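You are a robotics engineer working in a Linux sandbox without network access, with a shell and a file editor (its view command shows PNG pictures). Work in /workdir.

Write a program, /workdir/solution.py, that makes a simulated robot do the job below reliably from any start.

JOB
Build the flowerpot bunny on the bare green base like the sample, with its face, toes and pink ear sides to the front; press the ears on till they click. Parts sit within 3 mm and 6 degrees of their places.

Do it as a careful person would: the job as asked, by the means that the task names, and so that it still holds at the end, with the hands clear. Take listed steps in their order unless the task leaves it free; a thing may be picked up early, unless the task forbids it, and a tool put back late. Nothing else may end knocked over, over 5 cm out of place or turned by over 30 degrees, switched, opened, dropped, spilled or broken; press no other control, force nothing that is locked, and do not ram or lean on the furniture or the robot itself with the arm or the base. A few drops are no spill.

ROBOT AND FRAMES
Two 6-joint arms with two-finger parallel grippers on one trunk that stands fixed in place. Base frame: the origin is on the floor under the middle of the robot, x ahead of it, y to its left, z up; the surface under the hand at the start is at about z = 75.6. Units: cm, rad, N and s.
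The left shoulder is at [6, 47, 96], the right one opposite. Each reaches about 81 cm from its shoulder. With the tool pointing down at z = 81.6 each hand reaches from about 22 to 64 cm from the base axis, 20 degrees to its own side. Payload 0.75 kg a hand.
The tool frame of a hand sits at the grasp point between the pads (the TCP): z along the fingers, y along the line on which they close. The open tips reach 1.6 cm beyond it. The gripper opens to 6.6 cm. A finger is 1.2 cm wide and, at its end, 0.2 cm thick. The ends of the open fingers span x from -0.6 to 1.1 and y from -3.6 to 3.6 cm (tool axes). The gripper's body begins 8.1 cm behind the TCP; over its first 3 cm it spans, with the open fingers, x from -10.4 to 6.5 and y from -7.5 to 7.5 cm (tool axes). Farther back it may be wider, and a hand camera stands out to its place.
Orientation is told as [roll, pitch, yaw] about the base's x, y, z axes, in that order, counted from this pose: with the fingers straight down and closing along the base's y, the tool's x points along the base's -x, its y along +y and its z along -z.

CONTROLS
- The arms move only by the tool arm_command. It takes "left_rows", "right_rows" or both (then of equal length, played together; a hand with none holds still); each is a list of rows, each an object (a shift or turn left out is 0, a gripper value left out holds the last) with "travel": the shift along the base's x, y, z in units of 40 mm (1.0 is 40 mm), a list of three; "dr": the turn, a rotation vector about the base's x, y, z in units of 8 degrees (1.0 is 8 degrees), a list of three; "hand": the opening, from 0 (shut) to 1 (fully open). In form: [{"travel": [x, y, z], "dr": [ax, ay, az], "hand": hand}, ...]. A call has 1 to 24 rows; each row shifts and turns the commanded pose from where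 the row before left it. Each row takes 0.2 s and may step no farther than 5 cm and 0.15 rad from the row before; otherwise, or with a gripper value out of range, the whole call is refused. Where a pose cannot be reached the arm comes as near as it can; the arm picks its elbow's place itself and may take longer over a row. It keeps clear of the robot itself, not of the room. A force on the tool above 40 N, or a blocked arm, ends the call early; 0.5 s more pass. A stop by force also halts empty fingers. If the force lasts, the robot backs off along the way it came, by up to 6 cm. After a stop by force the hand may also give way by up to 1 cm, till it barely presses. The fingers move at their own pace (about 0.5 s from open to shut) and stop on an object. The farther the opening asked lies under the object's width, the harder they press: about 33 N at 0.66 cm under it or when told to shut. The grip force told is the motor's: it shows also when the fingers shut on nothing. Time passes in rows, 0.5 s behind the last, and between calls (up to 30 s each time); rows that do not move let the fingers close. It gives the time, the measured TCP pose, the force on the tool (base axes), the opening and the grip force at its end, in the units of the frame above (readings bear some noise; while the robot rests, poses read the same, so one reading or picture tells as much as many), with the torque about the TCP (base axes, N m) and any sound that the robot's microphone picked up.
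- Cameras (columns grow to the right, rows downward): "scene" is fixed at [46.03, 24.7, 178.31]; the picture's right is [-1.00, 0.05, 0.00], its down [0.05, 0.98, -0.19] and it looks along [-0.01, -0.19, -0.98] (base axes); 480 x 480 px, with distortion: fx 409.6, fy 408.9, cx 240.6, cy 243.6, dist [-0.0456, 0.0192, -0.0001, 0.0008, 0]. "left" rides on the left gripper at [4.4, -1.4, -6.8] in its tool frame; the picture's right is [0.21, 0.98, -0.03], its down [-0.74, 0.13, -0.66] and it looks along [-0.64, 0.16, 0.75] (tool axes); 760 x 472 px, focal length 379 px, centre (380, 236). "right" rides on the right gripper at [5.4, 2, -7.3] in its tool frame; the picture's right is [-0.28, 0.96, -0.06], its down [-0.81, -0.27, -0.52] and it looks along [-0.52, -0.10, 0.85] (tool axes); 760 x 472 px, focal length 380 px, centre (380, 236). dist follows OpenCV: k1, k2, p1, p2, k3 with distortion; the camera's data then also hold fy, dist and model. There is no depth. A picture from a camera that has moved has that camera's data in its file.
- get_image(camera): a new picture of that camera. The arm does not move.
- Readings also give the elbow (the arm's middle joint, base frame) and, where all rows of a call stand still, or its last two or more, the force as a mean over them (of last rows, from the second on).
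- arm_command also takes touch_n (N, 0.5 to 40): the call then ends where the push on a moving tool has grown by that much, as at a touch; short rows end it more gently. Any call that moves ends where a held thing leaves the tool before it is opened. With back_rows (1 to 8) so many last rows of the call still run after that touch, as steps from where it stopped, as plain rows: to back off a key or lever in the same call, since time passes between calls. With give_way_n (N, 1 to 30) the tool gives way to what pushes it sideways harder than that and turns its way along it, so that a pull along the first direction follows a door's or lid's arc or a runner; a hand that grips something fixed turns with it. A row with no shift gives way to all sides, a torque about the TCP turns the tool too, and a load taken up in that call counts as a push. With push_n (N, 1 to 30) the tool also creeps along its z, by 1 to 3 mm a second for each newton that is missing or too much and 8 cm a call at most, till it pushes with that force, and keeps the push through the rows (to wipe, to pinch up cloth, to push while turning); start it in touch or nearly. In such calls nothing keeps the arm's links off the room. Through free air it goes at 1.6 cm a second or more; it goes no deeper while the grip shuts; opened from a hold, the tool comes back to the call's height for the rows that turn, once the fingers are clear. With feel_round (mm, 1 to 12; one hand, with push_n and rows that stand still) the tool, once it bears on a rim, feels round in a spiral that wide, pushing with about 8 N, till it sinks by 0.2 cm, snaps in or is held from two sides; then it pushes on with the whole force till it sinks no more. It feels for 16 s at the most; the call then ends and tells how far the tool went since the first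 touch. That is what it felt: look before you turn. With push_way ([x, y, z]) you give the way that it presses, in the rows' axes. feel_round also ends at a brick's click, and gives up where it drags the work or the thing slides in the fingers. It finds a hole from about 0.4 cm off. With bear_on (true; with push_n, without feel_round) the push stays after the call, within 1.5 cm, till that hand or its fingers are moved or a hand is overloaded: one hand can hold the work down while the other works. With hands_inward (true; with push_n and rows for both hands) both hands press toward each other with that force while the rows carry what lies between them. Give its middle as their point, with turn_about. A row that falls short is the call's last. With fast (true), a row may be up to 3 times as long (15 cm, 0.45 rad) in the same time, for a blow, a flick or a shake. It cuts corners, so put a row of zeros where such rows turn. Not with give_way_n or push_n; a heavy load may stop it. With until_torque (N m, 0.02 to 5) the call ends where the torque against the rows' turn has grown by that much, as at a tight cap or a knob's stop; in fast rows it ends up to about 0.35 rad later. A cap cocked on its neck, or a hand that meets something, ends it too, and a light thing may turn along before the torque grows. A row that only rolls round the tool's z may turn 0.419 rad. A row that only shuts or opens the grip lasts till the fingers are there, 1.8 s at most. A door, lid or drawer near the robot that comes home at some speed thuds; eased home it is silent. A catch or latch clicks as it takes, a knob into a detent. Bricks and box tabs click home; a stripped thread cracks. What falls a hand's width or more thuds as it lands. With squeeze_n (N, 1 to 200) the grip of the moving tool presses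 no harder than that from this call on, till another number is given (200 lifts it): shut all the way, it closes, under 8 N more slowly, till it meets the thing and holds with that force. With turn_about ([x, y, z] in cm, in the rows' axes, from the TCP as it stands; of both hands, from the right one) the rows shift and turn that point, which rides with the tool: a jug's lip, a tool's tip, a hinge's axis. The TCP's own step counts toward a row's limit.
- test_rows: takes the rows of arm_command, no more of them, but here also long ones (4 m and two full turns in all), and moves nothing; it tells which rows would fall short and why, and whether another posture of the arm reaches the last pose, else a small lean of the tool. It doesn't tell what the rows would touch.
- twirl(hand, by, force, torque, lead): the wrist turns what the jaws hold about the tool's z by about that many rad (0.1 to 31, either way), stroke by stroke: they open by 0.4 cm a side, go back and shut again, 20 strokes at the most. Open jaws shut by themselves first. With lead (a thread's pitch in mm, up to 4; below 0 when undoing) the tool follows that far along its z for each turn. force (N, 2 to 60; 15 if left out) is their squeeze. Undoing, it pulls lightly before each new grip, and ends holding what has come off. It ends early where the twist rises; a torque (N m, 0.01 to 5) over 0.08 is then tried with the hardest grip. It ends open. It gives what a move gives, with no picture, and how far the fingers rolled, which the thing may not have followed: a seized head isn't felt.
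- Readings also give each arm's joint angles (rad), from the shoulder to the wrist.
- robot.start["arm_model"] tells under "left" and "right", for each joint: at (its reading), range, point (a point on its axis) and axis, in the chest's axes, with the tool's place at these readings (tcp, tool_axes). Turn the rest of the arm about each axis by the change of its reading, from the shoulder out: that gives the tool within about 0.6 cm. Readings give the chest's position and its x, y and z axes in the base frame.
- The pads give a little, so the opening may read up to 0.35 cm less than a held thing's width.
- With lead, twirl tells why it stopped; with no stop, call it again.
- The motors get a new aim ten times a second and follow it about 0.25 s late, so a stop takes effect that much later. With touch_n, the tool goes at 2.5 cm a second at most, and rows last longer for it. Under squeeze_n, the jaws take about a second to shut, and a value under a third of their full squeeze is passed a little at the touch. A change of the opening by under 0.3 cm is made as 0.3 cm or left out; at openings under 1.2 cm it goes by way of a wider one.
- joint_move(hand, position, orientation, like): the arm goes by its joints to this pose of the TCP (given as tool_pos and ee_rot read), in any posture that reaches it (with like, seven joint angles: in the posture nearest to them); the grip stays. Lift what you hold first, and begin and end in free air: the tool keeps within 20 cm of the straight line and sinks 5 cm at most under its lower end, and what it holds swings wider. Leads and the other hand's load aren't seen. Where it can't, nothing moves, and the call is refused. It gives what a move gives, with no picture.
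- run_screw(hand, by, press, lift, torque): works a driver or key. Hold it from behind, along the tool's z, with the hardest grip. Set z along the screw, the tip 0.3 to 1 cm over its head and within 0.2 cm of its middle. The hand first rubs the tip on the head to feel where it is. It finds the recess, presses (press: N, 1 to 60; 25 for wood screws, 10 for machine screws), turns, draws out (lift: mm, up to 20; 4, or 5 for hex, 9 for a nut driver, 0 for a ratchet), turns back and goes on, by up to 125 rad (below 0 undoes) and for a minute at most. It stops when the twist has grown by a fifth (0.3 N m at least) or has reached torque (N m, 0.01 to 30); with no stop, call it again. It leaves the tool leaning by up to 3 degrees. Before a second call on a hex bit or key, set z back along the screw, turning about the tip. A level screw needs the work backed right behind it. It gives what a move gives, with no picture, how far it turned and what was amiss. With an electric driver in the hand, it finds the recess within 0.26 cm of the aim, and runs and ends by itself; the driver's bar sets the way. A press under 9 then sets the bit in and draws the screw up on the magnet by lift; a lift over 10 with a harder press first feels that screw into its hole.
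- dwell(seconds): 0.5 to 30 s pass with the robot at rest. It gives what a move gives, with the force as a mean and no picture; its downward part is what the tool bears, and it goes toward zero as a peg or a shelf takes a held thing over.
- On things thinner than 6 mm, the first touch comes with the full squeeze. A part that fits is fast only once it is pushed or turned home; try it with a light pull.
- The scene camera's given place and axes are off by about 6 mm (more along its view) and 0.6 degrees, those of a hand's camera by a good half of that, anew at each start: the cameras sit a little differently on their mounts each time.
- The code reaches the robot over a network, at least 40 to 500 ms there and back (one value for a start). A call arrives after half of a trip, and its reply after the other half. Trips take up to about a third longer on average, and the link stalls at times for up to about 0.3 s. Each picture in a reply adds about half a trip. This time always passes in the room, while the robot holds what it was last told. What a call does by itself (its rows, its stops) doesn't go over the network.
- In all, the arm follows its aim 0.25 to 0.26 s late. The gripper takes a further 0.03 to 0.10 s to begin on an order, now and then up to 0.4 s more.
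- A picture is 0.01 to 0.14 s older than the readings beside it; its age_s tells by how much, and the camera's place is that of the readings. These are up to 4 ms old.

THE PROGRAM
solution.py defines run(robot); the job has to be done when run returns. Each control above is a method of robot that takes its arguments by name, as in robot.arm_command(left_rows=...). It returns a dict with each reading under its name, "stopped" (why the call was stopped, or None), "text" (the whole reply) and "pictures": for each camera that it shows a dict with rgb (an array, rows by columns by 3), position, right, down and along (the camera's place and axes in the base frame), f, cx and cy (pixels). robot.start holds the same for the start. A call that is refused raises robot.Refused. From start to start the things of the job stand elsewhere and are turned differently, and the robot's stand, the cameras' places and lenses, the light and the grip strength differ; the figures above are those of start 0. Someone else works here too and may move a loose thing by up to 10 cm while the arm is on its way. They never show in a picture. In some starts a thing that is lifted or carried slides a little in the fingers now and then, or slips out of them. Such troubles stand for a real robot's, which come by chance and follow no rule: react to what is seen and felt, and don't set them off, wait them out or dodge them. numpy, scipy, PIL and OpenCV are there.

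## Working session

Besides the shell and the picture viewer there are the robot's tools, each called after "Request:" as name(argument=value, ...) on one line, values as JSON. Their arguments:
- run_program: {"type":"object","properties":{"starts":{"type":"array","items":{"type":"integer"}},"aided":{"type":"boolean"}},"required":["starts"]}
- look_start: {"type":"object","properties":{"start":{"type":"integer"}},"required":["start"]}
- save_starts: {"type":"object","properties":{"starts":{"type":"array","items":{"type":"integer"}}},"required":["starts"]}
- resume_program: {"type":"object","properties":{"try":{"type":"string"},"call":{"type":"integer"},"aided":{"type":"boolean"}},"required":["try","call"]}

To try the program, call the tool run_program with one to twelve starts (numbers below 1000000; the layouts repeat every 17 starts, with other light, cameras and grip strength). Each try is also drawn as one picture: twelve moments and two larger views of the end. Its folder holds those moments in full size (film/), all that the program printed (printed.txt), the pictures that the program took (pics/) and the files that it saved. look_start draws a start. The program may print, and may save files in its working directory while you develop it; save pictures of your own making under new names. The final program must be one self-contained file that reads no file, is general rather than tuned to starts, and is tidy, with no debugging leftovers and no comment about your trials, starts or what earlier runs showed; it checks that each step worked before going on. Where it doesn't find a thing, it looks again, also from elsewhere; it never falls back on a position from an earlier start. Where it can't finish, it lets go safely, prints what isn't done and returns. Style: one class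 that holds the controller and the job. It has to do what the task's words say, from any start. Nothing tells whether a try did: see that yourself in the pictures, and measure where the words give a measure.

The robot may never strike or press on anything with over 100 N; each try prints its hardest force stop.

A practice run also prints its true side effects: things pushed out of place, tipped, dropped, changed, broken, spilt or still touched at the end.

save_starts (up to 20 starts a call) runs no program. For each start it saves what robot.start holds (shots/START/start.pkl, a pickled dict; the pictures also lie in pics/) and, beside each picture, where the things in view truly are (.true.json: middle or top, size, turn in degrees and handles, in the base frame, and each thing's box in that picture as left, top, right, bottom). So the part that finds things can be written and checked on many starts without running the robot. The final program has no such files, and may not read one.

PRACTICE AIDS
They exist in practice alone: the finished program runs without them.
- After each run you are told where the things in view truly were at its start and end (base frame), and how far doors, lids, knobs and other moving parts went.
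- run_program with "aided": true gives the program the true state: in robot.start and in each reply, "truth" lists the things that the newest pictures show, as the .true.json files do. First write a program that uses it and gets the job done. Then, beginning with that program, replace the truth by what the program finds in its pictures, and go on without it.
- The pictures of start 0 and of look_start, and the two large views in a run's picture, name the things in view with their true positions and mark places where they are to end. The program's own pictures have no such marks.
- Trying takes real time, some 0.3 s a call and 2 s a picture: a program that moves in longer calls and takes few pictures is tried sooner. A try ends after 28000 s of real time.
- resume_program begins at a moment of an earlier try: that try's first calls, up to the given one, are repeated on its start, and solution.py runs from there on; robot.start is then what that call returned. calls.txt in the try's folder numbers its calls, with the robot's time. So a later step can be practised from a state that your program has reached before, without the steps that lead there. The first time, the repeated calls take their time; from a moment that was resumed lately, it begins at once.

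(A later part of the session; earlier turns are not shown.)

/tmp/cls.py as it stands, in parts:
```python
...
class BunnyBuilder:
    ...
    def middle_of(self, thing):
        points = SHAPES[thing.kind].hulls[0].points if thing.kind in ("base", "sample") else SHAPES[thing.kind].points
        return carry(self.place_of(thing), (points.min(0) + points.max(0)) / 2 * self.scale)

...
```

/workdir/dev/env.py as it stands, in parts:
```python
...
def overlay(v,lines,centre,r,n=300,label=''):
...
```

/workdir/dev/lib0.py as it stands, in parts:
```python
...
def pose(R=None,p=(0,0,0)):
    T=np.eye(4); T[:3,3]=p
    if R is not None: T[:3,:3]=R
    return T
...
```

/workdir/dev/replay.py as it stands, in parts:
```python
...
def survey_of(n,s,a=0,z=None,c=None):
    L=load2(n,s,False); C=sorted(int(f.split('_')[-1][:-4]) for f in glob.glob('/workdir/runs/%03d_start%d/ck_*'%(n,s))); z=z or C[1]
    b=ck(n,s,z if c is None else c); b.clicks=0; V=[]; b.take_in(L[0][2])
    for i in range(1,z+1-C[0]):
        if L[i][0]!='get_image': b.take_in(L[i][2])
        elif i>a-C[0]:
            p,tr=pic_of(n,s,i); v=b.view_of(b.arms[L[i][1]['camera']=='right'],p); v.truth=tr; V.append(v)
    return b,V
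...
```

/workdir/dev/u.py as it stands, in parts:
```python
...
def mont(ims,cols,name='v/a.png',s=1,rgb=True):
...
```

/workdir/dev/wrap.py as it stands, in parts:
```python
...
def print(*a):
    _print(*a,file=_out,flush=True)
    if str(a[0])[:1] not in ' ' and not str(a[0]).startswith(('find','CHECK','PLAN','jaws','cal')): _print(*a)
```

```bash
cd /workdir; grep -v -E "creep|travel|viewpoint" runs/022_start119/out.txt | cut -c1-200 | head -120
```

```text
CHECKPOINT 0 t 0.0
jaws 0.86 [-0.076 -0.023  0.497  0.002  0.004 -0.001]
jaws 0.82 [-0.049  0.054  0.062  0.    -0.004 -0.001]
cal 515 [-0.005 -0.096  0.018 -0.003 -0.    -0.   ] [ 0.005  0.096 -0.018 -0.003  0.    -0.   ] 0.00022
find base ['0.67/0.36'] others ['0.24/0.27', '0.10/0.22', '0.08/0.19', '0.07/0.18', '0.08/0.17', '0.06/0.16']
find sample ['0.47/0.41'] others []
find holder ['0.67/0.45'] others ['0.31/0.33', '0.35/0.33', '0.22/0.28']
find head ['0.74/0.61'] others ['0.21/0.38', '0.12/0.26', '0.15/0.25', '0.09/0.24', '0.12/0.24']
find pot ['0.49/0.61'] others ['0.11/0.30', '0.17/0.29', '0.17/0.27', '0.16/0.26', '0.10/0.23']
find ruff ['0.58/0.56'] others ['0.15/0.27', '0.16/0.26', '0.18/0.24', '0.11/0.23', '0.12/0.23']
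find carrot ['0.74/0.58'] others ['0.26/0.36', '0.26/0.35', '0.27/0.31']
find paw ['0.62/0.61', '0.39/0.39'] others ['0.21/0.36', '0.17/0.36', '0.10/0.32', '0.17/0.32', '0.11/0.28', '0.13/0.27']
find ear ['0.48/0.23'] others ['0.17/0.17', '0.22/0.16', '0.06/0.13', '0.05/0.12', '0.05/0.11', '0.06/0.11']
find ear [] others ['0.18/0.17', '0.23/0.16', '0.06/0.13', '0.07/0.12', '0.13/0.12', '0.05/0.12']
find ear [] others ['0.18/0.15', '0.11/0.14', '0.20/0.14', '0.10/0.13', '0.09/0.13', '0.09/0.13']
find ear [] others ['0.07/0.14', '0.09/0.14', '0.12/0.14', '0.08/0.14', '0.09/0.13', '0.06/0.13']
find ear ['0.52/0.26'] others ['0.16/0.26', '0.20/0.26', '0.15/0.25', '0.18/0.24', '0.17/0.24', '0.17/0.24']
find ear ['0.32/0.31'] others ['0.27/0.35', '0.22/0.33', '0.22/0.32', '0.26/0.32', '0.22/0.31', '0.18/0.31']
find ear [] others ['0.18/0.20', '0.13/0.17', '0.10/0.17', '0.13/0.17', '0.12/0.15', '0.08/0.14']
find ear [] others ['0.09/0.13', '0.07/0.13', '0.06/0.12', '0.07/0.12', '0.08/0.12', '0.06/0.11']
find ear [] others ['0.07/0.13', '0.06/0.13', '0.07/0.11', '0.05/0.11', '0.05/0.11', '0.06/0.11']
find ear [] others ['0.13/0.12', '0.08/0.12', '0.08/0.12', '0.03/0.12', '0.07/0.12', '0.05/0.11']
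find ear [] others ['0.08/0.12', '0.09/0.12', '0.08/0.12', '0.07/0.12', '0.12/0.12', '0.07/0.12']
find ear [] others ['0.13/0.13', '0.14/0.12', '0.11/0.12', '0.07/0.11', '0.08/0.10', '0.05/0.09']
find ear [] others ['0.23/0.27', '0.16/0.26', '0.11/0.15', '0.16/0.14', '0.11/0.12', '0.16/0.12']
find ear [] others ['0.15/0.26', '0.11/0.24', '0.06/0.14', '0.08/0.13', '0.10/0.13', '0.05/0.12']
find ear ['0.28/0.24'] others ['0.14/0.12', '0.06/0.12', '0.08/0.12', '0.07/0.12', '0.10/0.11', '0.04/0.10']
find ear ['0.27/0.23'] others ['0.09/0.13', '0.07/0.13', '0.15/0.12', '0.15/0.12', '0.05/0.11', '0.06/0.10']
find ear ['0.53/0.26'] others ['0.15/0.26', '0.20/0.26', '0.15/0.25', '0.18/0.24', '0.17/0.24', '0.17/0.24']
find ear ['0.33/0.31'] others ['0.27/0.35', '0.22/0.33', '0.22/0.32', '0.28/0.32', '0.21/0.31', '0.18/0.31']
find ear [] others ['0.18/0.20', '0.13/0.19', '0.15/0.18', '0.10/0.13', '0.07/0.12', '0.08/0.11']
find ear [] others ['0.10/0.13', '0.08/0.13', '0.06/0.11', '0.06/0.10', '0.04/0.09']
find ear [] others ['0.07/0.13', '0.06/0.13', '0.04/0.09', '0.04/0.09', '0.04/0.08']
find ear [] others ['0.09/0.16', '0.09/0.15', '0.06/0.12', '0.04/0.10', '0.05/0.09', '0.04/0.08']
find ear [] others ['0.08/0.14', '0.10/0.14', '0.05/0.09', '0.05/0.09', '0.04/0.08']
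find ear [] others ['0.09/0.12', '0.06/0.11', '0.07/0.10', '0.06/0.10', '0.08/0.10', '0.09/0.08']
find ear [] others ['0.23/0.29', '0.19/0.27', '0.12/0.16', '0.06/0.13', '0.06/0.12', '0.08/0.12']
find ear [] others ['0.15/0.28', '0.12/0.27', '0.06/0.15', '0.05/0.13', '0.09/0.13', '0.05/0.13']
find ear [] others ['0.18/0.26', '0.24/0.26', '0.07/0.13', '0.06/0.13', '0.09/0.13', '0.06/0.12']
find ear ['0.26/0.28'] others ['0.15/0.12', '0.10/0.12', '0.07/0.12', '0.04/0.11', '0.12/0.11', '0.08/0.11']
CHECKPOINT 133 t 349.0
PLAN 0 paw left 0.25
  135 confirm paw support [0.54] all 0.54 moved [-0.01 -0.03  0.11] [-0.2  0.3 -0.4]
  front -1.5 -1.9
  139 confirm paw support [0.57] all 0.57 moved [-0.01 -0.01  0.02] [-0.1  0.2 -0.1]
  front -0.8 -1.9
  at [0.   0.03 0.03]
  width 2.2 2.2125679337222137
  144 held paw support [0.62] all 0.62 moved [-0.09  0.    0.02] [-0.  -1.4  0.2]
  146 confirm base support [0.61] all 0.61 moved [0.05 0.02 0.11] [ 0.6  0.2 -0.7]
  front 0 0
  149 held paw support [0.53] all 0.53 moved [-0.01  0.01  0.01] [-0.2  0.6 -0.3]
  152 held paw support [0.54, 0.51] all 0.55 moved [-0. -0.  0.] [0.1 0.  0.1]
  152 sight paw support [0.54, 0.44] all 0.60 moved [0.01 0.   0.01] [-0.   0.4  0.1]
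  offset [-0.09  0.01  2.01] [-0.02  0.01  1.97] [ 0.3 -0.1 -0. ]
  front 2.0 -2.0
  155 held paw support [0.54, 0.5] all 0.55 moved [-0.01  0.   -0.01] [-0.1 -0.4 -0.2]
  155 sight paw support [0.54, 0.44] all 0.59 moved [ 0.01 -0.    0.01] [-0.1  0.2 -0.1]
  offset [-0.06 -0.11  1.15] [-0.07 -0.11  1.16] [-0.3  0.1  0.1]
  down [-0.05  0.   -0.67] [7.8, -11.4, -2.7]
  home [ 0.04 -0.04  0.03] [6.3, -10.8, -2.4]
  166 seated paw support [0.66, 0.48] all 0.66 moved [ 0.04 -0.03  0.05] [-0.1 -0.2  0.4]
  sits paw 0.63 [ 0.07 -0.04  0.05 -0.   -0.01] twist 0.1
CHECKPOINT 166 t 403.1
PLAN 1 paw right 3.47
  169 confirm paw support [0.62] all 0.62 moved [0.05 0.03 0.01] [ 0.4 -0.4  0.9]
  front 2.0 -2.0
  174 confirm paw support [0.47] all 0.47 moved [-0.   -0.09 -0.08] [ 0.1 -0.   0.6]
  front 2.0 -2.0
  at [-0.02 -0.05  0.04]
  width 2.2 2.2125679337222137
  179 held paw support [0.43] all 0.43 moved [-0.02 -0.01 -0.  ] [0.2 0.6 0.1]
  184 held paw support [0.54] all 0.54 moved [ 0.05 -0.01  0.18] [-0.1 -0.6 -0.3]
  at [-0.1   0.14 -0.06]
  190 confirm paw support [0.68] all 0.68 moved [-0.24  0.11  0.03] [-0.2  0.  -0.1]
  front 2.0 -1.4
CHECKPOINT 190 t 446.0
PLAN 1 paw left 1.31
  194 confirm paw support [0.72] all 0.72 moved [-0.02  0.06  0.06] [-0.  -0.3 -0.8]
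  front 2.0 -1.4
  199 confirm paw support [0.68] all 0.68 moved [0.01 0.01 0.01] [-0.   0.1  0.3]
  front 2.0 -0.8
  at [-0.04 -0.05 -0.07]
  width 2.2 2.2125679337222137
  205 held paw support [0.55] all 0.55 moved [0.02 0.01 0.  ] [-0.   0.4 -0.2]
  207 confirm base support [0.63] all 0.61 moved [-0.04  0.05 -0.04] [0.2 0.3 0.5]
  front 0 0
  209 held paw support [0.51] all 0.51 moved [-0.02 -0.    0.04] [ 0.2 -0.2  0.1]
  212 held paw support [0.51, 0.57] all 0.55 moved [-0.  0.  0.] [-0.1  0.3 -0. ]
  212 sight paw support [0.51, 0.51] all 0.62 moved [-0.01  0.    0.02] [0.  0.2 0. ]
  offset [ 0.06 -0.09  2.39] [ 0.07 -0.08  2.36] [-0.2 -0.6 -0.3]
  front 4.0 -2.6
  215 held paw support [0.52, 0.58] all 0.55 moved [ 0.01  0.   -0.02] [-0.1 -0.2 -0. ]
  215 sight paw support [0.49, 0.47] all 0.60 moved [-0.01  0.    0.03] [ 0.1  0.4 -0. ]
  offset [-0.01  0.04  1.21] [-0.03  0.09  1.21] [ 0.2 -0.3  0.1]
  down [ 0.05 -0.11 -0.65] [8.3, -9.2, -2.8]
  home [ 0.08 -0.11 -0.03] [-7.6, 8.9, 5.8]
  225 seated paw support [0.68, 0.52] all 0.64 moved [ 0.02 -0.16  0.01] [-0.3 -0.6  1.4]
  sits paw 0.65 [ 0.04  0.05  0.04 -0.   -0.01] twist -0.1
CHECKPOINT 225 t 499.6
PLAN 2 carrot right 2.66
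  230 confirm carrot support [0.8] all 0.80 moved [ 0.06 -0.02 -0.04] [-0.  -0.1 -0. ]
  front 0 0
  233 confirm carrot support [0.69] all 0.69 moved [-0.02  0.01 -0.01] [ 0.  -0.1 -0.1]
  front 0 0
  at [-0.04  0.07  0.05]
  width 1.37 1.4949783335960902
  238 held carrot support [0.7] all 0.70 moved [-0.04 -0.07  0.02] [-0.1 -0.9 -1. ]
  240 held carrot support [0.67] all 0.67 moved [-0.03 -0.03  0.13] [-0.  -1.5 -0.4]
  at [-0.01 -0.07 -0.05]
  246 confirm carrot support [0.82] all 0.82 moved [-0.09 -0.03  0.08] [ 0.  -0.  -1.8]
  front 0 0
CHECKPOINT 246 t 534.6
PLAN 2 carrot right 1.14
  248 confirm carrot support [0.76] all 0.76 moved [-0.04 -0.    0.01] [-0.1 -0.   0.1]
  front 0 0
  251 confirm carrot support [0.75] all 0.75 moved [ 0.01  0.   -0.02] [-0. -0.  0.]
  front 0 0
  at [ 0.07 -0.    0.07]
  width 1.35 1.4949783335960902
```

View /workdir/runs/022_start119/film.png

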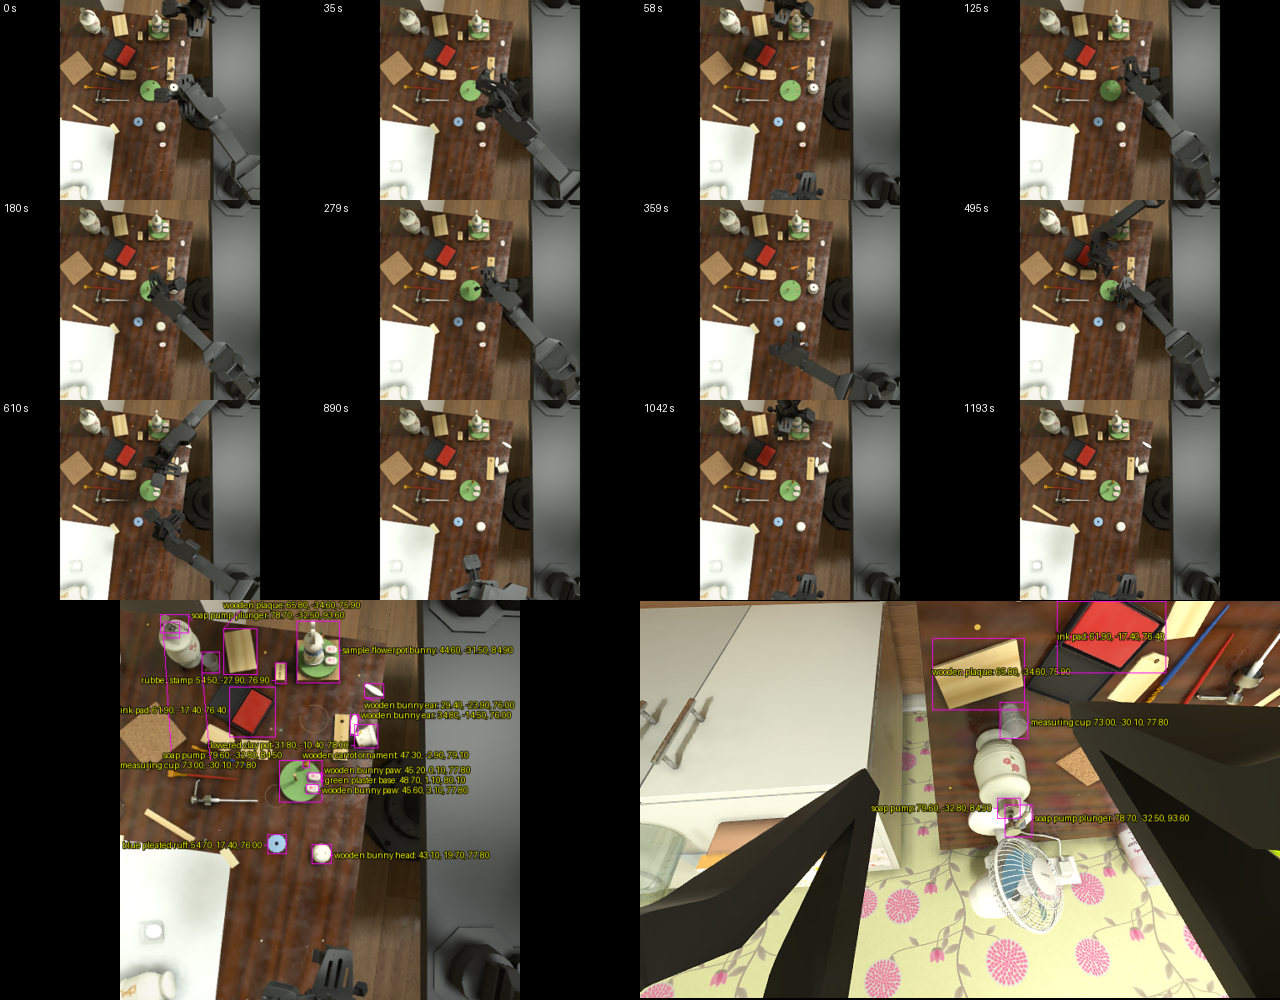

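```bash
cd /workdir; awk '/PLAN 3/{f=1} f' runs/022_start119/out.txt | cut -c1-160 | head -80; echo ......; grep -v -E "creep|travel|viewpoint|front|offset|held|sight" runs/022_start129/out.txt | cut -c1-160 | head -50
```

```text
PLAN 3 pot right 0.25
  travel left cost 1.2 2 [ 0.2 -0.1  1.6  0.   1.3  0. ]
  travel right cost 0.7 4 [ 0.8   0.8   1.11  0.56  1.26 -1.74]
  279 confirm pot support [0.51] all 0.51 moved [ 0.12 -0.12  0.04] [-1.4 -1.1  0. ]
  front 0 0
  creep 2 0.09
  283 confirm pot support [0.41] all 0.41 moved [-0.04  0.03 -0.01] [ 0.2  0.4 -0. ]
  front 0 0
  creep 1 0.11
  at [0.08 0.03 0.01]
  width 4.73 4.584600223028009
  288 held pot support [0.34] all 0.34 moved [-0.07 -0.    0.13] [ 0.4 -0.9  0.8]
  viewpoint 2.83 dist 27 dip 64 front 0.00
  travel left cost 0.9 2 [ 0.61  0.28  1.71  0.5   0.92 -0.42]
  290 confirm base support [0.52] all 0.59 moved [ 0.04 -0.03 -0.02] [-0.2 -0.2  0.2]
  front 0 0
  travel right cost 1.0 4 [ 0.86  0.72  1.01 -0.14  0.91  0.28]
  SOUND heard thud
Setback: the right arm was held up: stopped in row 12 (right hand): the held thing left the tool; the commanded pose is now the measured one
CHECKPOINT 291 t 609.7
  travel left cost 0.8 2 [ 0.2 -0.1  1.6  0.   1.3  0. ]
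  travel right cost 1.2 2 [ 0.2 -0.1  1.6  0.   1.3  0. ]
  travel left cost 0.4 2 [ 0.28  0.11  1.37 -0.3   1.46 -1.09]
  travel left cost 0.2 2 [ 0.28  0.27  1.19 -0.32  1.81 -0.38]
  travel left cost 0.8 2 [ 0.53  0.28  1.3  -0.13  1.07 -2.53]
  travel left cost 0.4 2 [ 1.01  0.48  1.09 -0.92  1.6  -2.3 ]
  travel left cost 0.6 2 [ 0.92  0.5   1.02  0.04  0.87 -1.9 ]
  travel left cost 0.4 2 [ 1.17  0.14  1.47 -0.71  0.89 -1.88]
  travel left cost 1.1 2 [0.78 0.3  1.29 0.68 1.33 0.71]
  travel left cost 0.1 2 [0.84 0.4  1.1  0.4  1.59 1.01]
  travel left cost 0.3 2 [0.82 0.34 1.29 0.63 0.89 1.59]
  travel left cost 0.6 2 [0.79 0.   1.6  0.21 1.32 2.03]
  travel left cost 0.6 2 [ 0.2  -0.2   1.88  0.7   0.97  2.21]
  travel left cost 0.7 2 [0.41 0.06 1.43 0.17 1.91 0.61]
  travel left cost 0.4 2 [ 0.2 -0.1  1.6  0.   1.3  0. ]
  travel right cost 0.4 2 [ 0.26  0.05  1.39 -0.28  1.48 -1.07]
  travel right cost 0.3 2 [ 0.26  0.38  1.25 -0.24  1.79 -0.39]
  travel right cost 0.7 2 [ 0.46  0.3   1.31 -0.11  1.1  -2.49]
  travel right cost 0.5 2 [ 0.98  0.55  1.1  -0.88  1.6  -2.29]
  travel right cost 0.5 2 [ 0.87  0.51  1.01 -0.05  0.91 -1.83]
  travel right cost 0.4 2 [ 1.19  0.15  1.54 -0.73  0.92 -1.92]
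  travel right cost 1.1 2 [0.77 0.28 1.31 0.65 1.29 0.64]
  travel right cost 0.1 2 [0.8  0.39 1.05 0.41 1.6  0.98]
  travel right cost 0.3 2 [0.8  0.3  1.34 0.57 0.86 1.61]
  travel right cost 0.5 2 [0.8  0.03 1.58 0.22 1.33 2.01]
  travel right cost 0.5 2 [ 0.18 -0.18  1.93  0.66  1.04  2.2 ]
  travel right cost 0.7 2 [0.39 0.09 1.41 0.14 1.91 0.6 ]
  travel right cost 0.4 2 [ 0.2 -0.1  1.6  0.   1.3  0. ]
  review base 0.72/0.67 [-0.05  0.05  0.04  0.    0.   -0.  ]
  review sample 0.48/0.47 [-0.02  0.   -0.01  0.    0.   -0.  ]
  review holder 0.71/0.67 [ 0.08 -0.01 -0.05 -0.   -0.02  0.  ]
  review head 0.69/0.74 [ 0.01  0.01  0.02 -0.    0.    0.01]
  review pot 0.05/0.49 [ 0.02  0.14 -0.05  0.   -0.   -0.  ]
  review ruff 0.62/0.58 [-0.01  0.01  0.06  0.   -0.   -0.  ]
  review ear 0.05/0.48 [ 0.16  0.27 -0.    0.   -0.01 -0.03]
  sits carrot 0.62 [-0.08  0.03 -0.06  0.01  0.  ] twist -74.6
  sits paw 0.49 [ 0.02  0.03 -0.02 -0.01  0.01] twist -0.6
  sits paw 0.50 [ 0.04 -0.03  0.   -0.01  0.  ] twist -0.5
find pot [] others ['0.10/0.32', '0.11/0.29', '0.17/0.28', '0.13/0.21', '0.09/0.16', '0.09/0.16']
find pot [] others ['0.18/0.30', '0.17/0.29', '0.17/0.27', '0.15/0.27', '0.11/0.18', '0.11/0.18']
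  viewpoint 1.70 dist 21 dip 36 front 0.52
  travel left cost 1.6 2 [ 0.93  0.8   0.9   0.25  0.97 -1.92]
  viewpoint 1.23 dist 18 dip 49 front 0.75
  travel left cost 0.7 2 [ 1.14  0.75  1.13 -0.19  0.97  0.8 ]
  viewpoint 1.60 dist 16 dip 43 front -0.60
  travel left cost 0.3 2 [ 1.18  0.81  1.06 -0.59  0.89  0.06]
  travel left cost 1.8 2 [ 0.2 -0.1  1.6  0.   1.3  0. ]
  viewpoint 1.71 dist 15 dip 40 front 0.63
  travel right cost 1.1 2 [ 0.81  0.92  0.84 -0.13  1.81 -2.39]
  viewpoint 1.67 dist 16 dip 33 front 0.51
  travel right cost 0.9 2 [ 0.94  0.73  1.18 -0.05  1.6   0.92]
  viewpoint 1.47 dist 16 dip 30 front 0.47
  travel right cost 0.4 2 [ 0.74  0.5   1.52  0.05  1.12 -0.55]
  travel right cost 1.0 2 [ 0.2 -0.1  1.6  0.   1.3  0. ]
find ear [] others ['0.11/0.15', '0.09/0.14', '0.06/0.13', '0.05/0.12', '0.05/0.12', '0.04/0.12']
find ear [] others ['0.11/0.15', '0.09/0.14', '0.06/0.13', '0.05/0.12', '0.05/0.12', '0.04/0.12']
find ear [] others ['0.19/0.19', '0.12/0.18', '0.06/0.17', '0.10/0.17', '0.10/0.16', '0.13/0.16']
find ear [] others ['0.09/0.19', '0.09/0.18', '0.05/0.18', '0.10/0.18', '0.09/0.17', '0.11/0.17']
find pot [] others ['0.17/0.33', '0.11/0.33', '0.11/0.31', '0.17/0.30', '0.15/0.28', '0.15/0.27']
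find pot [] others ['0.18/0.29', '0.19/0.29', '0.14/0.23', '0.14/0.23', '0.11/0.22', '0.13/0.21']
......
CHECKPOINT 0 t 0.0
jaws 0.7 [ 0.156 -0.512 -0.18   0.002 -0.     0.   ]
jaws 0.87 [ 0.036 -0.069  0.024  0.001  0.001 -0.001]
cal 607 [-0.002 -0.132 -0.004  0.003 -0.006 -0.   ] [ 0.002  0.132  0.004 -0.002  0.006  0.   ] 0.0002
find base ['0.67/0.53'] others ['0.32/0.23', '0.09/0.23', '0.10/0.22', '0.11/0.20', '0.08/0.18']
find sample ['0.57/0.40'] others []
find holder ['0.69/0.39'] others ['0.36/0.35', '0.32/0.32', '0.33/0.32']
find head ['0.79/0.51'] others ['0.16/0.37', '0.16/0.28', '0.18/0.28', '0.14/0.26', '0.14/0.23']
find pot ['0.55/0.44'] others ['0.12/0.35', '0.14/0.28', '0.14/0.27', '0.12/0.24', '0.10/0.24']
find ruff ['0.65/0.35'] others ['0.18/0.31', '0.20/0.29', '0.12/0.21', '0.12/0.20']
find carrot ['0.76/0.54'] others ['0.26/0.37', '0.31/0.37', '0.25/0.32', '0.24/0.31']
find paw ['0.70/0.59', '0.62/0.58'] others ['0.17/0.35', '0.17/0.35', '0.12/0.29', '0.15/0.28', '0.12/0.27', '0.15/0.27']
find ear ['0.60/0.24'] others ['0.10/0.15', '0.10/0.14', '0.10/0.13', '0.09/0.13', '0.07/0.13', '0.10/0.13']
find ear [] others ['0.10/0.15', '0.10/0.14', '0.10/0.13', '0.08/0.13', '0.08/0.13', '0.13/0.13']
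find ear [] others ['0.12/0.18', '0.09/0.17', '0.14/0.16', '0.11/0.16', '0.13/0.16', '0.15/0.16']
find ear [] others ['0.11/0.17', '0.08/0.16', '0.09/0.16', '0.12/0.16', '0.09/0.16', '0.09/0.15']
find ear ['0.28/0.31'] others ['0.14/0.31', '0.13/0.31', '0.18/0.28', '0.14/0.26', '0.20/0.26', '0.11/0.25']
find ear ['0.35/0.32'] others ['0.28/0.38', '0.31/0.38', '0.27/0.34', '0.23/0.34', '0.23/0.33', '0.27/0.32']
find ear [] others ['0.10/0.10', '0.11/0.09', '0.03/0.09', '0.05/0.09', '0.07/0.09', '0.08/0.08']
find ear [] others ['0.22/0.24', '0.19/0.21', '0.14/0.15', '0.14/0.14', '0.15/0.13', '0.10/0.12']
find ear [] others ['0.13/0.24', '0.12/0.21', '0.10/0.14', '0.10/0.14', '0.10/0.13', '0.10/0.12']
find ear [] others ['0.20/0.20', '0.18/0.18', '0.11/0.11', '0.06/0.11', '0.11/0.11', '0.10/0.11']
find ear [] others ['0.18/0.19', '0.22/0.19', '0.10/0.13', '0.11/0.12', '0.11/0.11', '0.11/0.11']
find ear [] others ['0.11/0.16', '0.10/0.14', '0.11/0.14', '0.05/0.13', '0.05/0.12', '0.06/0.12']
find ear [] others ['0.18/0.19', '0.15/0.19', '0.09/0.13', '0.09/0.13', '0.06/0.12', '0.04/0.09']
find ear [] others ['0.12/0.19', '0.14/0.18', '0.07/0.15', '0.07/0.11', '0.05/0.10', '0.02/0.09']
find ear [] others ['0.17/0.24', '0.18/0.22', '0.10/0.12', '0.05/0.11', '0.04/0.09', '0.05/0.08']
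find ear [] others ['0.21/0.24', '0.20/0.24', '0.08/0.11', '0.06/0.11', '0.03/0.08', '0.03/0.08']
find ear ['0.28/0.31'] others ['0.14/0.31', '0.13/0.31', '0.18/0.28', '0.15/0.26', '0.20/0.26', '0.11/0.25']
find ear ['0.35/0.32'] others ['0.29/0.38', '0.30/0.38', '0.27/0.34', '0.22/0.34', '0.23/0.33', '0.27/0.32']
find ear [] others ['0.09/0.10', '0.10/0.10', '0.08/0.08', '0.06/0.08', '0.02/0.07', '0.04/0.07']
find ear [] others ['0.21/0.22', '0.19/0.21', '0.15/0.15', '0.11/0.14', '0.13/0.11', '0.13/0.11']
find ear [] others ['0.13/0.22', '0.10/0.20', '0.10/0.14', '0.10/0.13', '0.06/0.11', '0.05/0.11']
find ear [] others ['0.14/0.18', '0.15/0.16', '0.08/0.13', '0.11/0.13', '0.10/0.12', '0.08/0.11']
find ear [] others ['0.14/0.18', '0.17/0.18', '0.12/0.15', '0.09/0.14', '0.08/0.12', '0.10/0.12']
find ear [] others ['0.08/0.13', '0.10/0.13', '0.09/0.13', '0.12/0.12', '0.08/0.12', '0.13/0.12']
find ear [] others ['0.17/0.19', '0.15/0.18', '0.09/0.15', '0.05/0.11', '0.04/0.11', '0.06/0.11']
find ear [] others ['0.12/0.18', '0.13/0.18', '0.07/0.15', '0.05/0.13', '0.06/0.11', '0.05/0.10']
find ear [] others ['0.19/0.23', '0.21/0.23', '0.08/0.12', '0.06/0.12', '0.06/0.12', '0.05/0.10']
find ear [] others ['0.19/0.25', '0.20/0.23', '0.06/0.12', '0.06/0.11', '0.04/0.09', '0.04/0.09']
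CHECKPOINT 136 t 345.8
PLAN 0 paw left 1.54
  138 confirm paw support [0.73] all 0.73 moved [-0.05  0.01  0.05] [-0.4 -0.2 -0.5]
  142 confirm paw support [0.7] all 0.70 moved [ 0.01  0.   -0.02] [ 0.1 -0.  -0.2]
  at [-0.02  0.05  0.01]
  width 2.32 2.3146077111914063
  at [0.1  0.04 0.  ]
  156 confirm paw support [0.56] all 0.56 moved [ 0.07 -0.02  0.02] [ 0.3 -0.1  0.2]
CHECKPOINT 156 t 375.8
PLAN 0 paw right 0.04
```

```bash
cd /workdir; cat src/e_vision.py; cat dev/env.py; grep -n "^def " dev/u.py
```

```text
def tint(rgb):
    """A colour as redness, yellowness and a weak term for its lightness."""
    red, green, blue = np.moveaxis(np.asarray(rgb, np.float32), -1, 0)
    top = np.maximum(np.maximum(red, green), blue) + 40
    return np.stack([(red - green) / top, ((red + green) / 2 - blue) / top, 0.22 * np.log(top / 255)], -1)


def looks_of(colours):
    """The tints of paints in plain light, in glare and in shade."""
    colours = np.array(colours)
    return tint(np.stack([colours, np.minimum(1.4 * colours + 40, 255), colours * [0.6, 0.55, 0.45]], -2))


def unlikeness(tints, looks):
    return np.min([norm(tints - looks[..., k, :]) + odd for k, odd in enumerate((0, 0.05, 0.1))], 0)


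def white_balance(views):
    """Gains that make a camera's bright, pale pixels grey."""
    colours = np.vstack([view.rgb[::4, ::4].reshape(-1, 3) for view in views] + [(200, 200, 200)]).astype(np.float32)
    pale = colours[(colours.max(1) < 245) & (colours.min(1) > np.maximum(150, 0.7 * colours.max(1)))]
    return np.median(pale.mean(1, keepdims=True) / pale, 0)


def shape_of(pieces):
    """The edges of convex pieces with the faces beside them, and the planes that bound each piece."""
    edges, hulls, first = [], [], 0
    for index, (colour, points) in enumerate(pieces):
        hull = ConvexHull(points)
        face, corner = np.nonzero(hull.neighbors > np.arange(len(hull.neighbors))[:, None])
        normals = hull.equations[np.c_[face, hull.neighbors[face, corner]], :3]
        ends = hull.simplices[face[:, None], (corner[:, None] + [1, 2]) % 3] + first
        bend = (normals[:, 0] * normals[:, 1]).sum(1)
        sharp = (bend < 0.8) & (hull.volume > 4)
        edges.append([a[(bend < 0.99999) & (colour != FOLIAGE)] for a in (ends, normals, sharp, np.full(len(face), index))])
        planes = hull.equations[np.unique(np.round(hull.equations[:, :3] * 5), axis=0, return_index=True)[1]]
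        hulls.append(Record(planes=planes, points=points))
        first += len(points)
    ends, normals, sharp, piece = map(np.concatenate, zip(*edges))
    return Record(points=np.vstack([points for _, points in pieces]), ends=ends, normals=normals, sharp=sharp,
                  piece=piece, hulls=hulls, looks=looks_of([colour for colour, _ in pieces]),
                  middles=np.array([points.mean(0) for _, points in pieces]),
                  radii=np.array([norm(points - points.mean(0)).max() for _, points in pieces]))


SHAPES = {kind: shape_of(pieces) for kind, pieces in PIECES.items()}
SHAPES["ruff"].points[:168, :2] *= np.tile([1, 0.994, 0.974, 0.94, 0.974, 0.994], 28)[:, None]  # its scallops
JAWS = [shape_of([(DARK, points * [1, side, 1]) for points in (FINGER, grid([-3.3, 2.5], [0.8, 3], [-7, -4.8]))])
        for side in (1, -1)]
PALM = shape_of([(DARK, grid([-3.3, 2.6], [-7.5, 7.5], [-10, -6.5])), (DARK, grid([-3.5, 2], [-3, 3], [-23, -10])),
                 (DARK, grid([-11.7, -3.5], [-2.3, 2.3], [-13.5, -9.2]))])
SLEEVE = shape_of([(DARK, grid([-3, 3], [-3, 3], [-3, FOREARM]))])


# ---------------------------------------------------------------- fitting shapes to pictures

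def arm_blockers(arm, q, width):
    """What of an arm can stand in a camera's way, as (shape, pose, margin)."""
    elbow, tool = links(arm, q)
    jaws = [(jaw, tool @ shift(side * width / 2 * Y), 0.12) for jaw, side in zip(JAWS, (1, -1))]
    return jaws + [(PALM, tool, 0.0), (SLEEVE, elbow, 0.0)]


def free_pixels(view):
    free = np.ones(view.rgb.shape[:2], np.uint8)
    for shape, pose, _ in view.blockers:
        for hull in shape.hulls:
            points = carry(pose, hull.points)
            points = points[carry(inverse(view.camera), points)[:, 2] > 0.5]
            if len(points) > 2:
                cv2.fillConvexPoly(free, cv2.convexHull(project(view, points).astype(np.int32)), 0)
    return cv2.erode(free, np.ones((9, 9)))


def hidden(eye, points, blockers, owners=None):
    """Which points the blockers hide from the eye; owners names the first blocker's piece that each lies on."""
    lost = np.zeros(len(points), bool)
    for rank, (shape, pose, margin) in enumerate(blockers):
        back = np.linalg.inv(pose)
        start, stops = carry(back, eye), carry(back, points)
        towards = shape.middles - start
        grazed = norm(towards) ** 2 - (unit(stops - start) @ towards.T) ** 2 < (shape.radii + margin) ** 2
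        if rank == 0 and owners is not None:
            grazed[range(len(points)), owners] = False
        for index in np.flatnonzero(grazed.any(0)):
            near, planes = grazed[:, index] & ~lost, shape.hulls[index].planes
            slope = (stops[near] - start) @ planes[:, :3].T + 1e-12
            crossing = (margin - planes[:, :3] @ start - planes[:, 3]) / slope
            lost[near] = np.where(slope < 0, crossing, 0).max(1) < np.where(slope > 0, crossing, 1).min(1)
    return lost


def outline(view, shape, pose, blockers, spacing=3.0):
    """Visible points on a shape's edges, with their pixels and the outward direction in the picture."""
    eye = view.camera[:3, 3]
    sight = carry(np.linalg.inv(pose), eye) - shape.points[shape.ends[:, 0]]
    facing = np.einsum("efk,ek->ef", shape.normals, sight) > 0
    rim = facing[:, 0] != facing[:, 1]
    edge = np.flatnonzero(rim | (facing[:, 0] & shape.sharp))
    corners = carry(pose, shape.points)[shape.ends[edge]]
    along = project(view, corners[:, 1]) - project(view, corners[:, 0])
    reach = np.r_[0, np.cumsum(np.minimum(norm(along), 600))]
    which, part = np.divmod(np.interp(np.arange(0.5, reach[-1], spacing), reach, range(len(reach))), 1)
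    which = which.astype(int)
    points = corners[which, 0] + part[:, None] * (corners[which, 1] - corners[which, 0])
    pixels = project(view, points)
    keep = (abs(pixels - view.centre) < view.centre - 4).all(1) & ((points - eye) @ view.camera[:3, 2] > 1)
    keep[keep] = ~hidden(eye, points[keep], [(shape, pose, -0.03), *blockers], shape.piece[edge[which[keep]]])
    edge, points, across = edge[which[keep]], points[keep], unit(along[which[keep], ::-1] * [1, -1])
    slope = np.einsum("ni,nik->nk", across, pixel_slopes(view, points))
    middles = carry(pose, shape.middles)[shape.piece[edge]]
    outward = np.sign(((points - middles) * slope).sum(1))[:, None]
    return Record(points=points, pixels=pixels[keep], across=across * outward, slope=slope * outward,
                  edge=edge, part=part[keep],  # DEV
                  rim=rim[edge], piece=shape.piece[edge], looks=shape.looks[shape.piece[edge]])


def edges_near(view, line, reach):
    """The likeliest edges across each outline point: their distances in pixels, their worth and their polarity."""
    steps = np.arange(-reach - 4, reach + 4.1, 0.5)
    spots = (line.pixels[:, None] + steps[:, None] * line.across[:, None]).astype(np.float32)
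    aside = (1.2 * line.across[:, None, ::-1] * [1, -1]).astype(np.float32)
    strips = [cv2.remap(view.rgb, spots + k * aside, None, cv2.INTER_LINEAR, borderMode=cv2.BORDER_REPLICATE)
              * view.arm.balance for k in (-1, 0, 1)]
    colours = sum(strips) / 3
    jump = norm(ndimage.gaussian_filter1d(colours, 1.3, axis=1, order=1)) * 2
    drift = norm(ndimage.gaussian_filter1d(strips[2] - strips[0], 1.3, axis=1)) / 2.4
    tints = tint(colours)
    unlike = unlikeness(tints, line.looks[:, None])
    inner, outer = unlike[:, :-8], unlike[:, 8:]
    before, peak, after = jump[:, 3:-5], jump[:, 4:-4], jump[:, 5:-3]
    faint = 1.5 + 0.025 * colours[:, 4:-4].max(2)
    worth = ((peak > before) & (peak >= after)) * peak ** 2 / (peak ** 2 + faint ** 2 + 4 * drift[:, 4:-4] ** 2)
    worth *= np.where(line.rim[:, None], np.exp(-2 * inner ** 2) * (0.55 + 0.45 * np.tanh((outer - inner) / 0.1)),
                      0.5 * np.exp(-8 * np.maximum(inner, outer) ** 2))
    offset = steps[4:-4] + 0.25 * (after - before) / np.maximum(2 * peak - before - after, 1e-3)
    polarity = np.tanh((tints[:, :-8, 2] - tints[:, 8:, 2]) / 0.2)
    best = np.argsort(-worth, 1)[:, :2 + int(reach) // 5]
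    return [np.take_along_axis(a, best, 1) for a in (np.clip(offset, -99, 99), worth, polarity)]


def settle(design, offsets, worth, prior, steps, widths):
    """Moves trial steps onto the edges by soft assignment; returns the best step and each edge's share in it."""
    for width in widths:
        width = np.reshape(width, (-1, 1, 1))
        match = worth * np.exp(-0.5 * ((offsets - (steps @ design.T)[..., None]) / width) ** 2)
        share = match / (match.sum(2, keepdims=True) + 0.15) / np.maximum(width, 1) ** 2
        stiffness = (design.T * share.sum(2)[:, None]) @ design + np.eye(len(prior))
        steps = np.linalg.solve(stiffness, ((share * offsets).sum(2) @ design - prior)[..., None])[..., 0]
    best = np.argmax(np.log(match.sum(2) + 0.15).sum(1) - 2 * ((steps + prior) ** 2).sum(1))
    return steps[best], match[best], stiffness[best]


def leeway(pose, pivot, spreads):
    """Steps in a thing's own axes for shifts along and turns about the axes of a pivot pose."""
    local = inverse(pose) @ pivot
    axes = local[:3, :3]
    return np.block([[axes, np.cross(local[:3, 3], axes.T).T], [0 * axes, axes]]) * spreads


def support(lines, thing=None, view=None):
    """The share of the outlines, of one thing or view or of all, that the pictures bear out."""
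    met = [a.met[a.rim] for a in lines if (thing is None or a.thing is thing) and view in (None, a.view)]
    return sum(map(np.sum, met)) / (sum(map(len, met)) + 8)


def refuted(lines, thing, least):
    """Whether enough of a thing's outline is in sight to tell that the pictures do not bear it out."""
    return sum(a.rim.sum() for a in lines if a.thing is thing) > 40 and support(lines, thing) < least


def evidence(lines):
    return sum((line.met[line.rim] - 0.15).sum() for line in lines)


# ---------------------------------------------------------------- finding things

CELL, TILE = 0.4, 10.0
PALETTE = looks_of([WHITE, GREEN, BLUE, ORANGE, PINE])
COMPASS = circle(12)


def rim_map(view, paint):
    """For each outward direction, how well each pixel of the halved picture passes for the rim of a paint."""
    if paint not in view.rims:
        colours = cv2.pyrDown(view.rgb) * view.arm.balance
        unlike = unlikeness(tint(colours), PALETTE[paint])
        down, right = np.gradient(colours, axis=(0, 1))
        xx, xy, yy = [np.einsum("ijk,ijk->ij", a, b) for a, b in ((right, right), (right, down), (down, down))]
        faint = (3 + 0.05 * colours.max(2)) ** 2
        layers = []
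        for x, y in COMPASS.tolist():
            jump = x * x * xx + 2 * x * y * xy + y * y * yy
            inner, outer = [np.roll(unlike, (round(k * y), round(k * x)), (0, 1)) for k in (1.6, -1.6)]
            worth = jump / (faint + 4 * (xx + yy) - 3 * jump) * np.exp(-2 * inner ** 2)
            layers.append(worth * (0.55 + 0.45 * np.tanh((outer - inner) / 0.1)))
        view.rims[paint] = (255 * np.where(view.free[::2, ::2], layers, 0.15)).astype(np.uint8)
    return view.rims[paint]


def rim_match(view, shape, pose, offsets):
    """How well a shape's outline lies on edges of its paint, for each of many shifts of the pose."""
    spacing = view.focal * shape.radii.max() / norm(pose[:3, 3] - view.camera[:3, 3]) / 5
    line = outline(view, shape, pose, [], spacing)
    unlike = norm(line.looks[:, :1] - PALETTE[:, 0])
    paints = np.where(line.rim & (unlike.min(1) < 0.01), unlike.argmin(1), -1)
    lens = np.array([[view.focal, 0, view.centre[0] + 1], [0, view.focal, view.centre[1] + 1], [0, 0, 2]])
    lens = lens @ view.camera[:3, :3].T
    total = np.full(len(offsets), 0.15 * 4)
    for paint in set(paints) - {-1}:
        layers, mine = rim_map(view, paint), paints == paint
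        rays = np.float32(lens @ (line.points[mine] - view.camera[:3, 3]).T)[..., None] + np.float32(lens @ offsets.T)[:, None]
        column, row = (rays[:2] / np.maximum(rays[2], 1)).astype(np.int32)
        ways = (line.across[mine] @ COMPASS.T).argmax(1)[:, None]
        total += layers.take(np.ravel_multi_index((ways, row, column), layers.shape, "clip")).sum(0) / 255
    return total / (np.count_nonzero(paints >= 0) + 4)


def depth_outside(shape, points):
    return np.min([(points @ hull.planes[:, :3].T + hull.planes[:, 3]).max(-1) for hull in shape.hulls], 0)


def resting(kind, rest, scale):
    """The pose of a thing that lies over the origin, on the plane z = 0."""
    points = carry(turn(rest), SHAPES[kind].points * scale)
    return shift(-np.r_[(points.min(0) + points.max(0))[:2] / 2, points[:, 2].min()]) @ turn(rest)
import sys,time; sys.path.insert(0,'/workdir/dev')
from u import *
for f in sorted(glob.glob('/workdir/src/[a-l]*.py')): exec(compile(open(f).read(),f,'exec'))
open('/tmp/cls.py','w').write(''.join(open(f).read() for f in sorted(glob.glob('/workdir/src/[m-z]*.py'))))
exec(compile(open('/tmp/cls.py').read(),'/tmp/cls.py','exec'))
np.set_printoptions(precision=3,suppress=True,linewidth=250)
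RUNS=[(14,4),(14,13)]+[(15,s) for s in (102,103,104,105,107,108,109,110,111,112,113,114)]
def overlay(v,lines,centre,r,n=300,label=''):
    u=project(v,np.array(centre)[None])[0]; s=n/2/(r*v.focal/max(1,carry(inverse(v.camera),np.array(centre))[2]))
    im=cv2.warpAffine(v.rgb,np.array([[-s,0,n/2+s*u[0]],[0,-s,n/2+s*u[1]]]),(n,n),flags=cv2.INTER_CUBIC)
    for l in lines:
        for k,p in enumerate(l.pixels):
            g=getattr(l,'good',None)
            cv2.circle(im,tuple(np.round((n/2-s*(p-u))*8).astype(int).tolist()),8,(0,255,255) if g is None or g[k] else (255,0,255),-1,cv2.LINE_AA,3)
    return cv2.putText(im,label,(3,13),0,.45,(255,255,0),1,cv2.LINE_AA)
2:def mont(ims,cols,name='v/a.png',s=1,rgb=True):
11:def load(n,s='*'):
15:def shot_truth(i):
23:def plot(series,size=(420,300),title=''):
32:def load2(n,s='*',pics=True):
```

```bash
cd /workdir; cat > /tmp/a.py <<'E'
exec(open('/workdir/dev/env.py').read()); exec(open('/workdir/dev/replay.py').read())
ims=[]
for s in (119,129):
    b,V=survey_of(22,s)
    h=[t for t in b.things if t.kind=='holder'][0]
    print(len(V),[ (t.kind,t.pose[:3,3].round(1)) for t in b.things if t.kind in('ear','holder')])
    for i in (0,12,25,26,27,28,29,30,31,33):
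        print(i,[(t['name'] if 'name' in t else t, ) and {k:v for k,v in t.items() if k in('middle','turn','top')} for t in (V[i].truth or []) if 'ear' in str(t.get('name',t)) and 'holder' not in str(t.get('name'))])
    p=b.middle_of(h)+3*Z
    ims+=[overlay(v,[],p,7,260,'%d'%s) for v in V[26:32]]
mont(ims,6)
E
OMP_NUM_THREADS=1 python3 /tmp/a.py
```

```text
56 [('holder', array([ 37.5, -11.4,  75.7])), ('ear', array([ 36.4, -10.8,  77.2]))]
0 [{}, {}]
12 [{}, {}]
25 [{}, {}]
26 [{}, {}]
27 [{}, {}]
28 [{}, {}]
29 [{}, {}]
30 [{}, {}]
31 [{}, {}]
33 [{}, {}]
56 [('holder', array([ 34.2, -15.5,  76.1])), ('ear', array([ 35.1, -16.3,  77.7]))]
0 [{}, {}]
12 [{}, {}]
25 [{}, {}]
26 [{}, {}]
27 [{}, {}]
28 [{}, {}]
29 [{}, {}]
30 [{}, {}]
31 [{}, {}]
33 []
```

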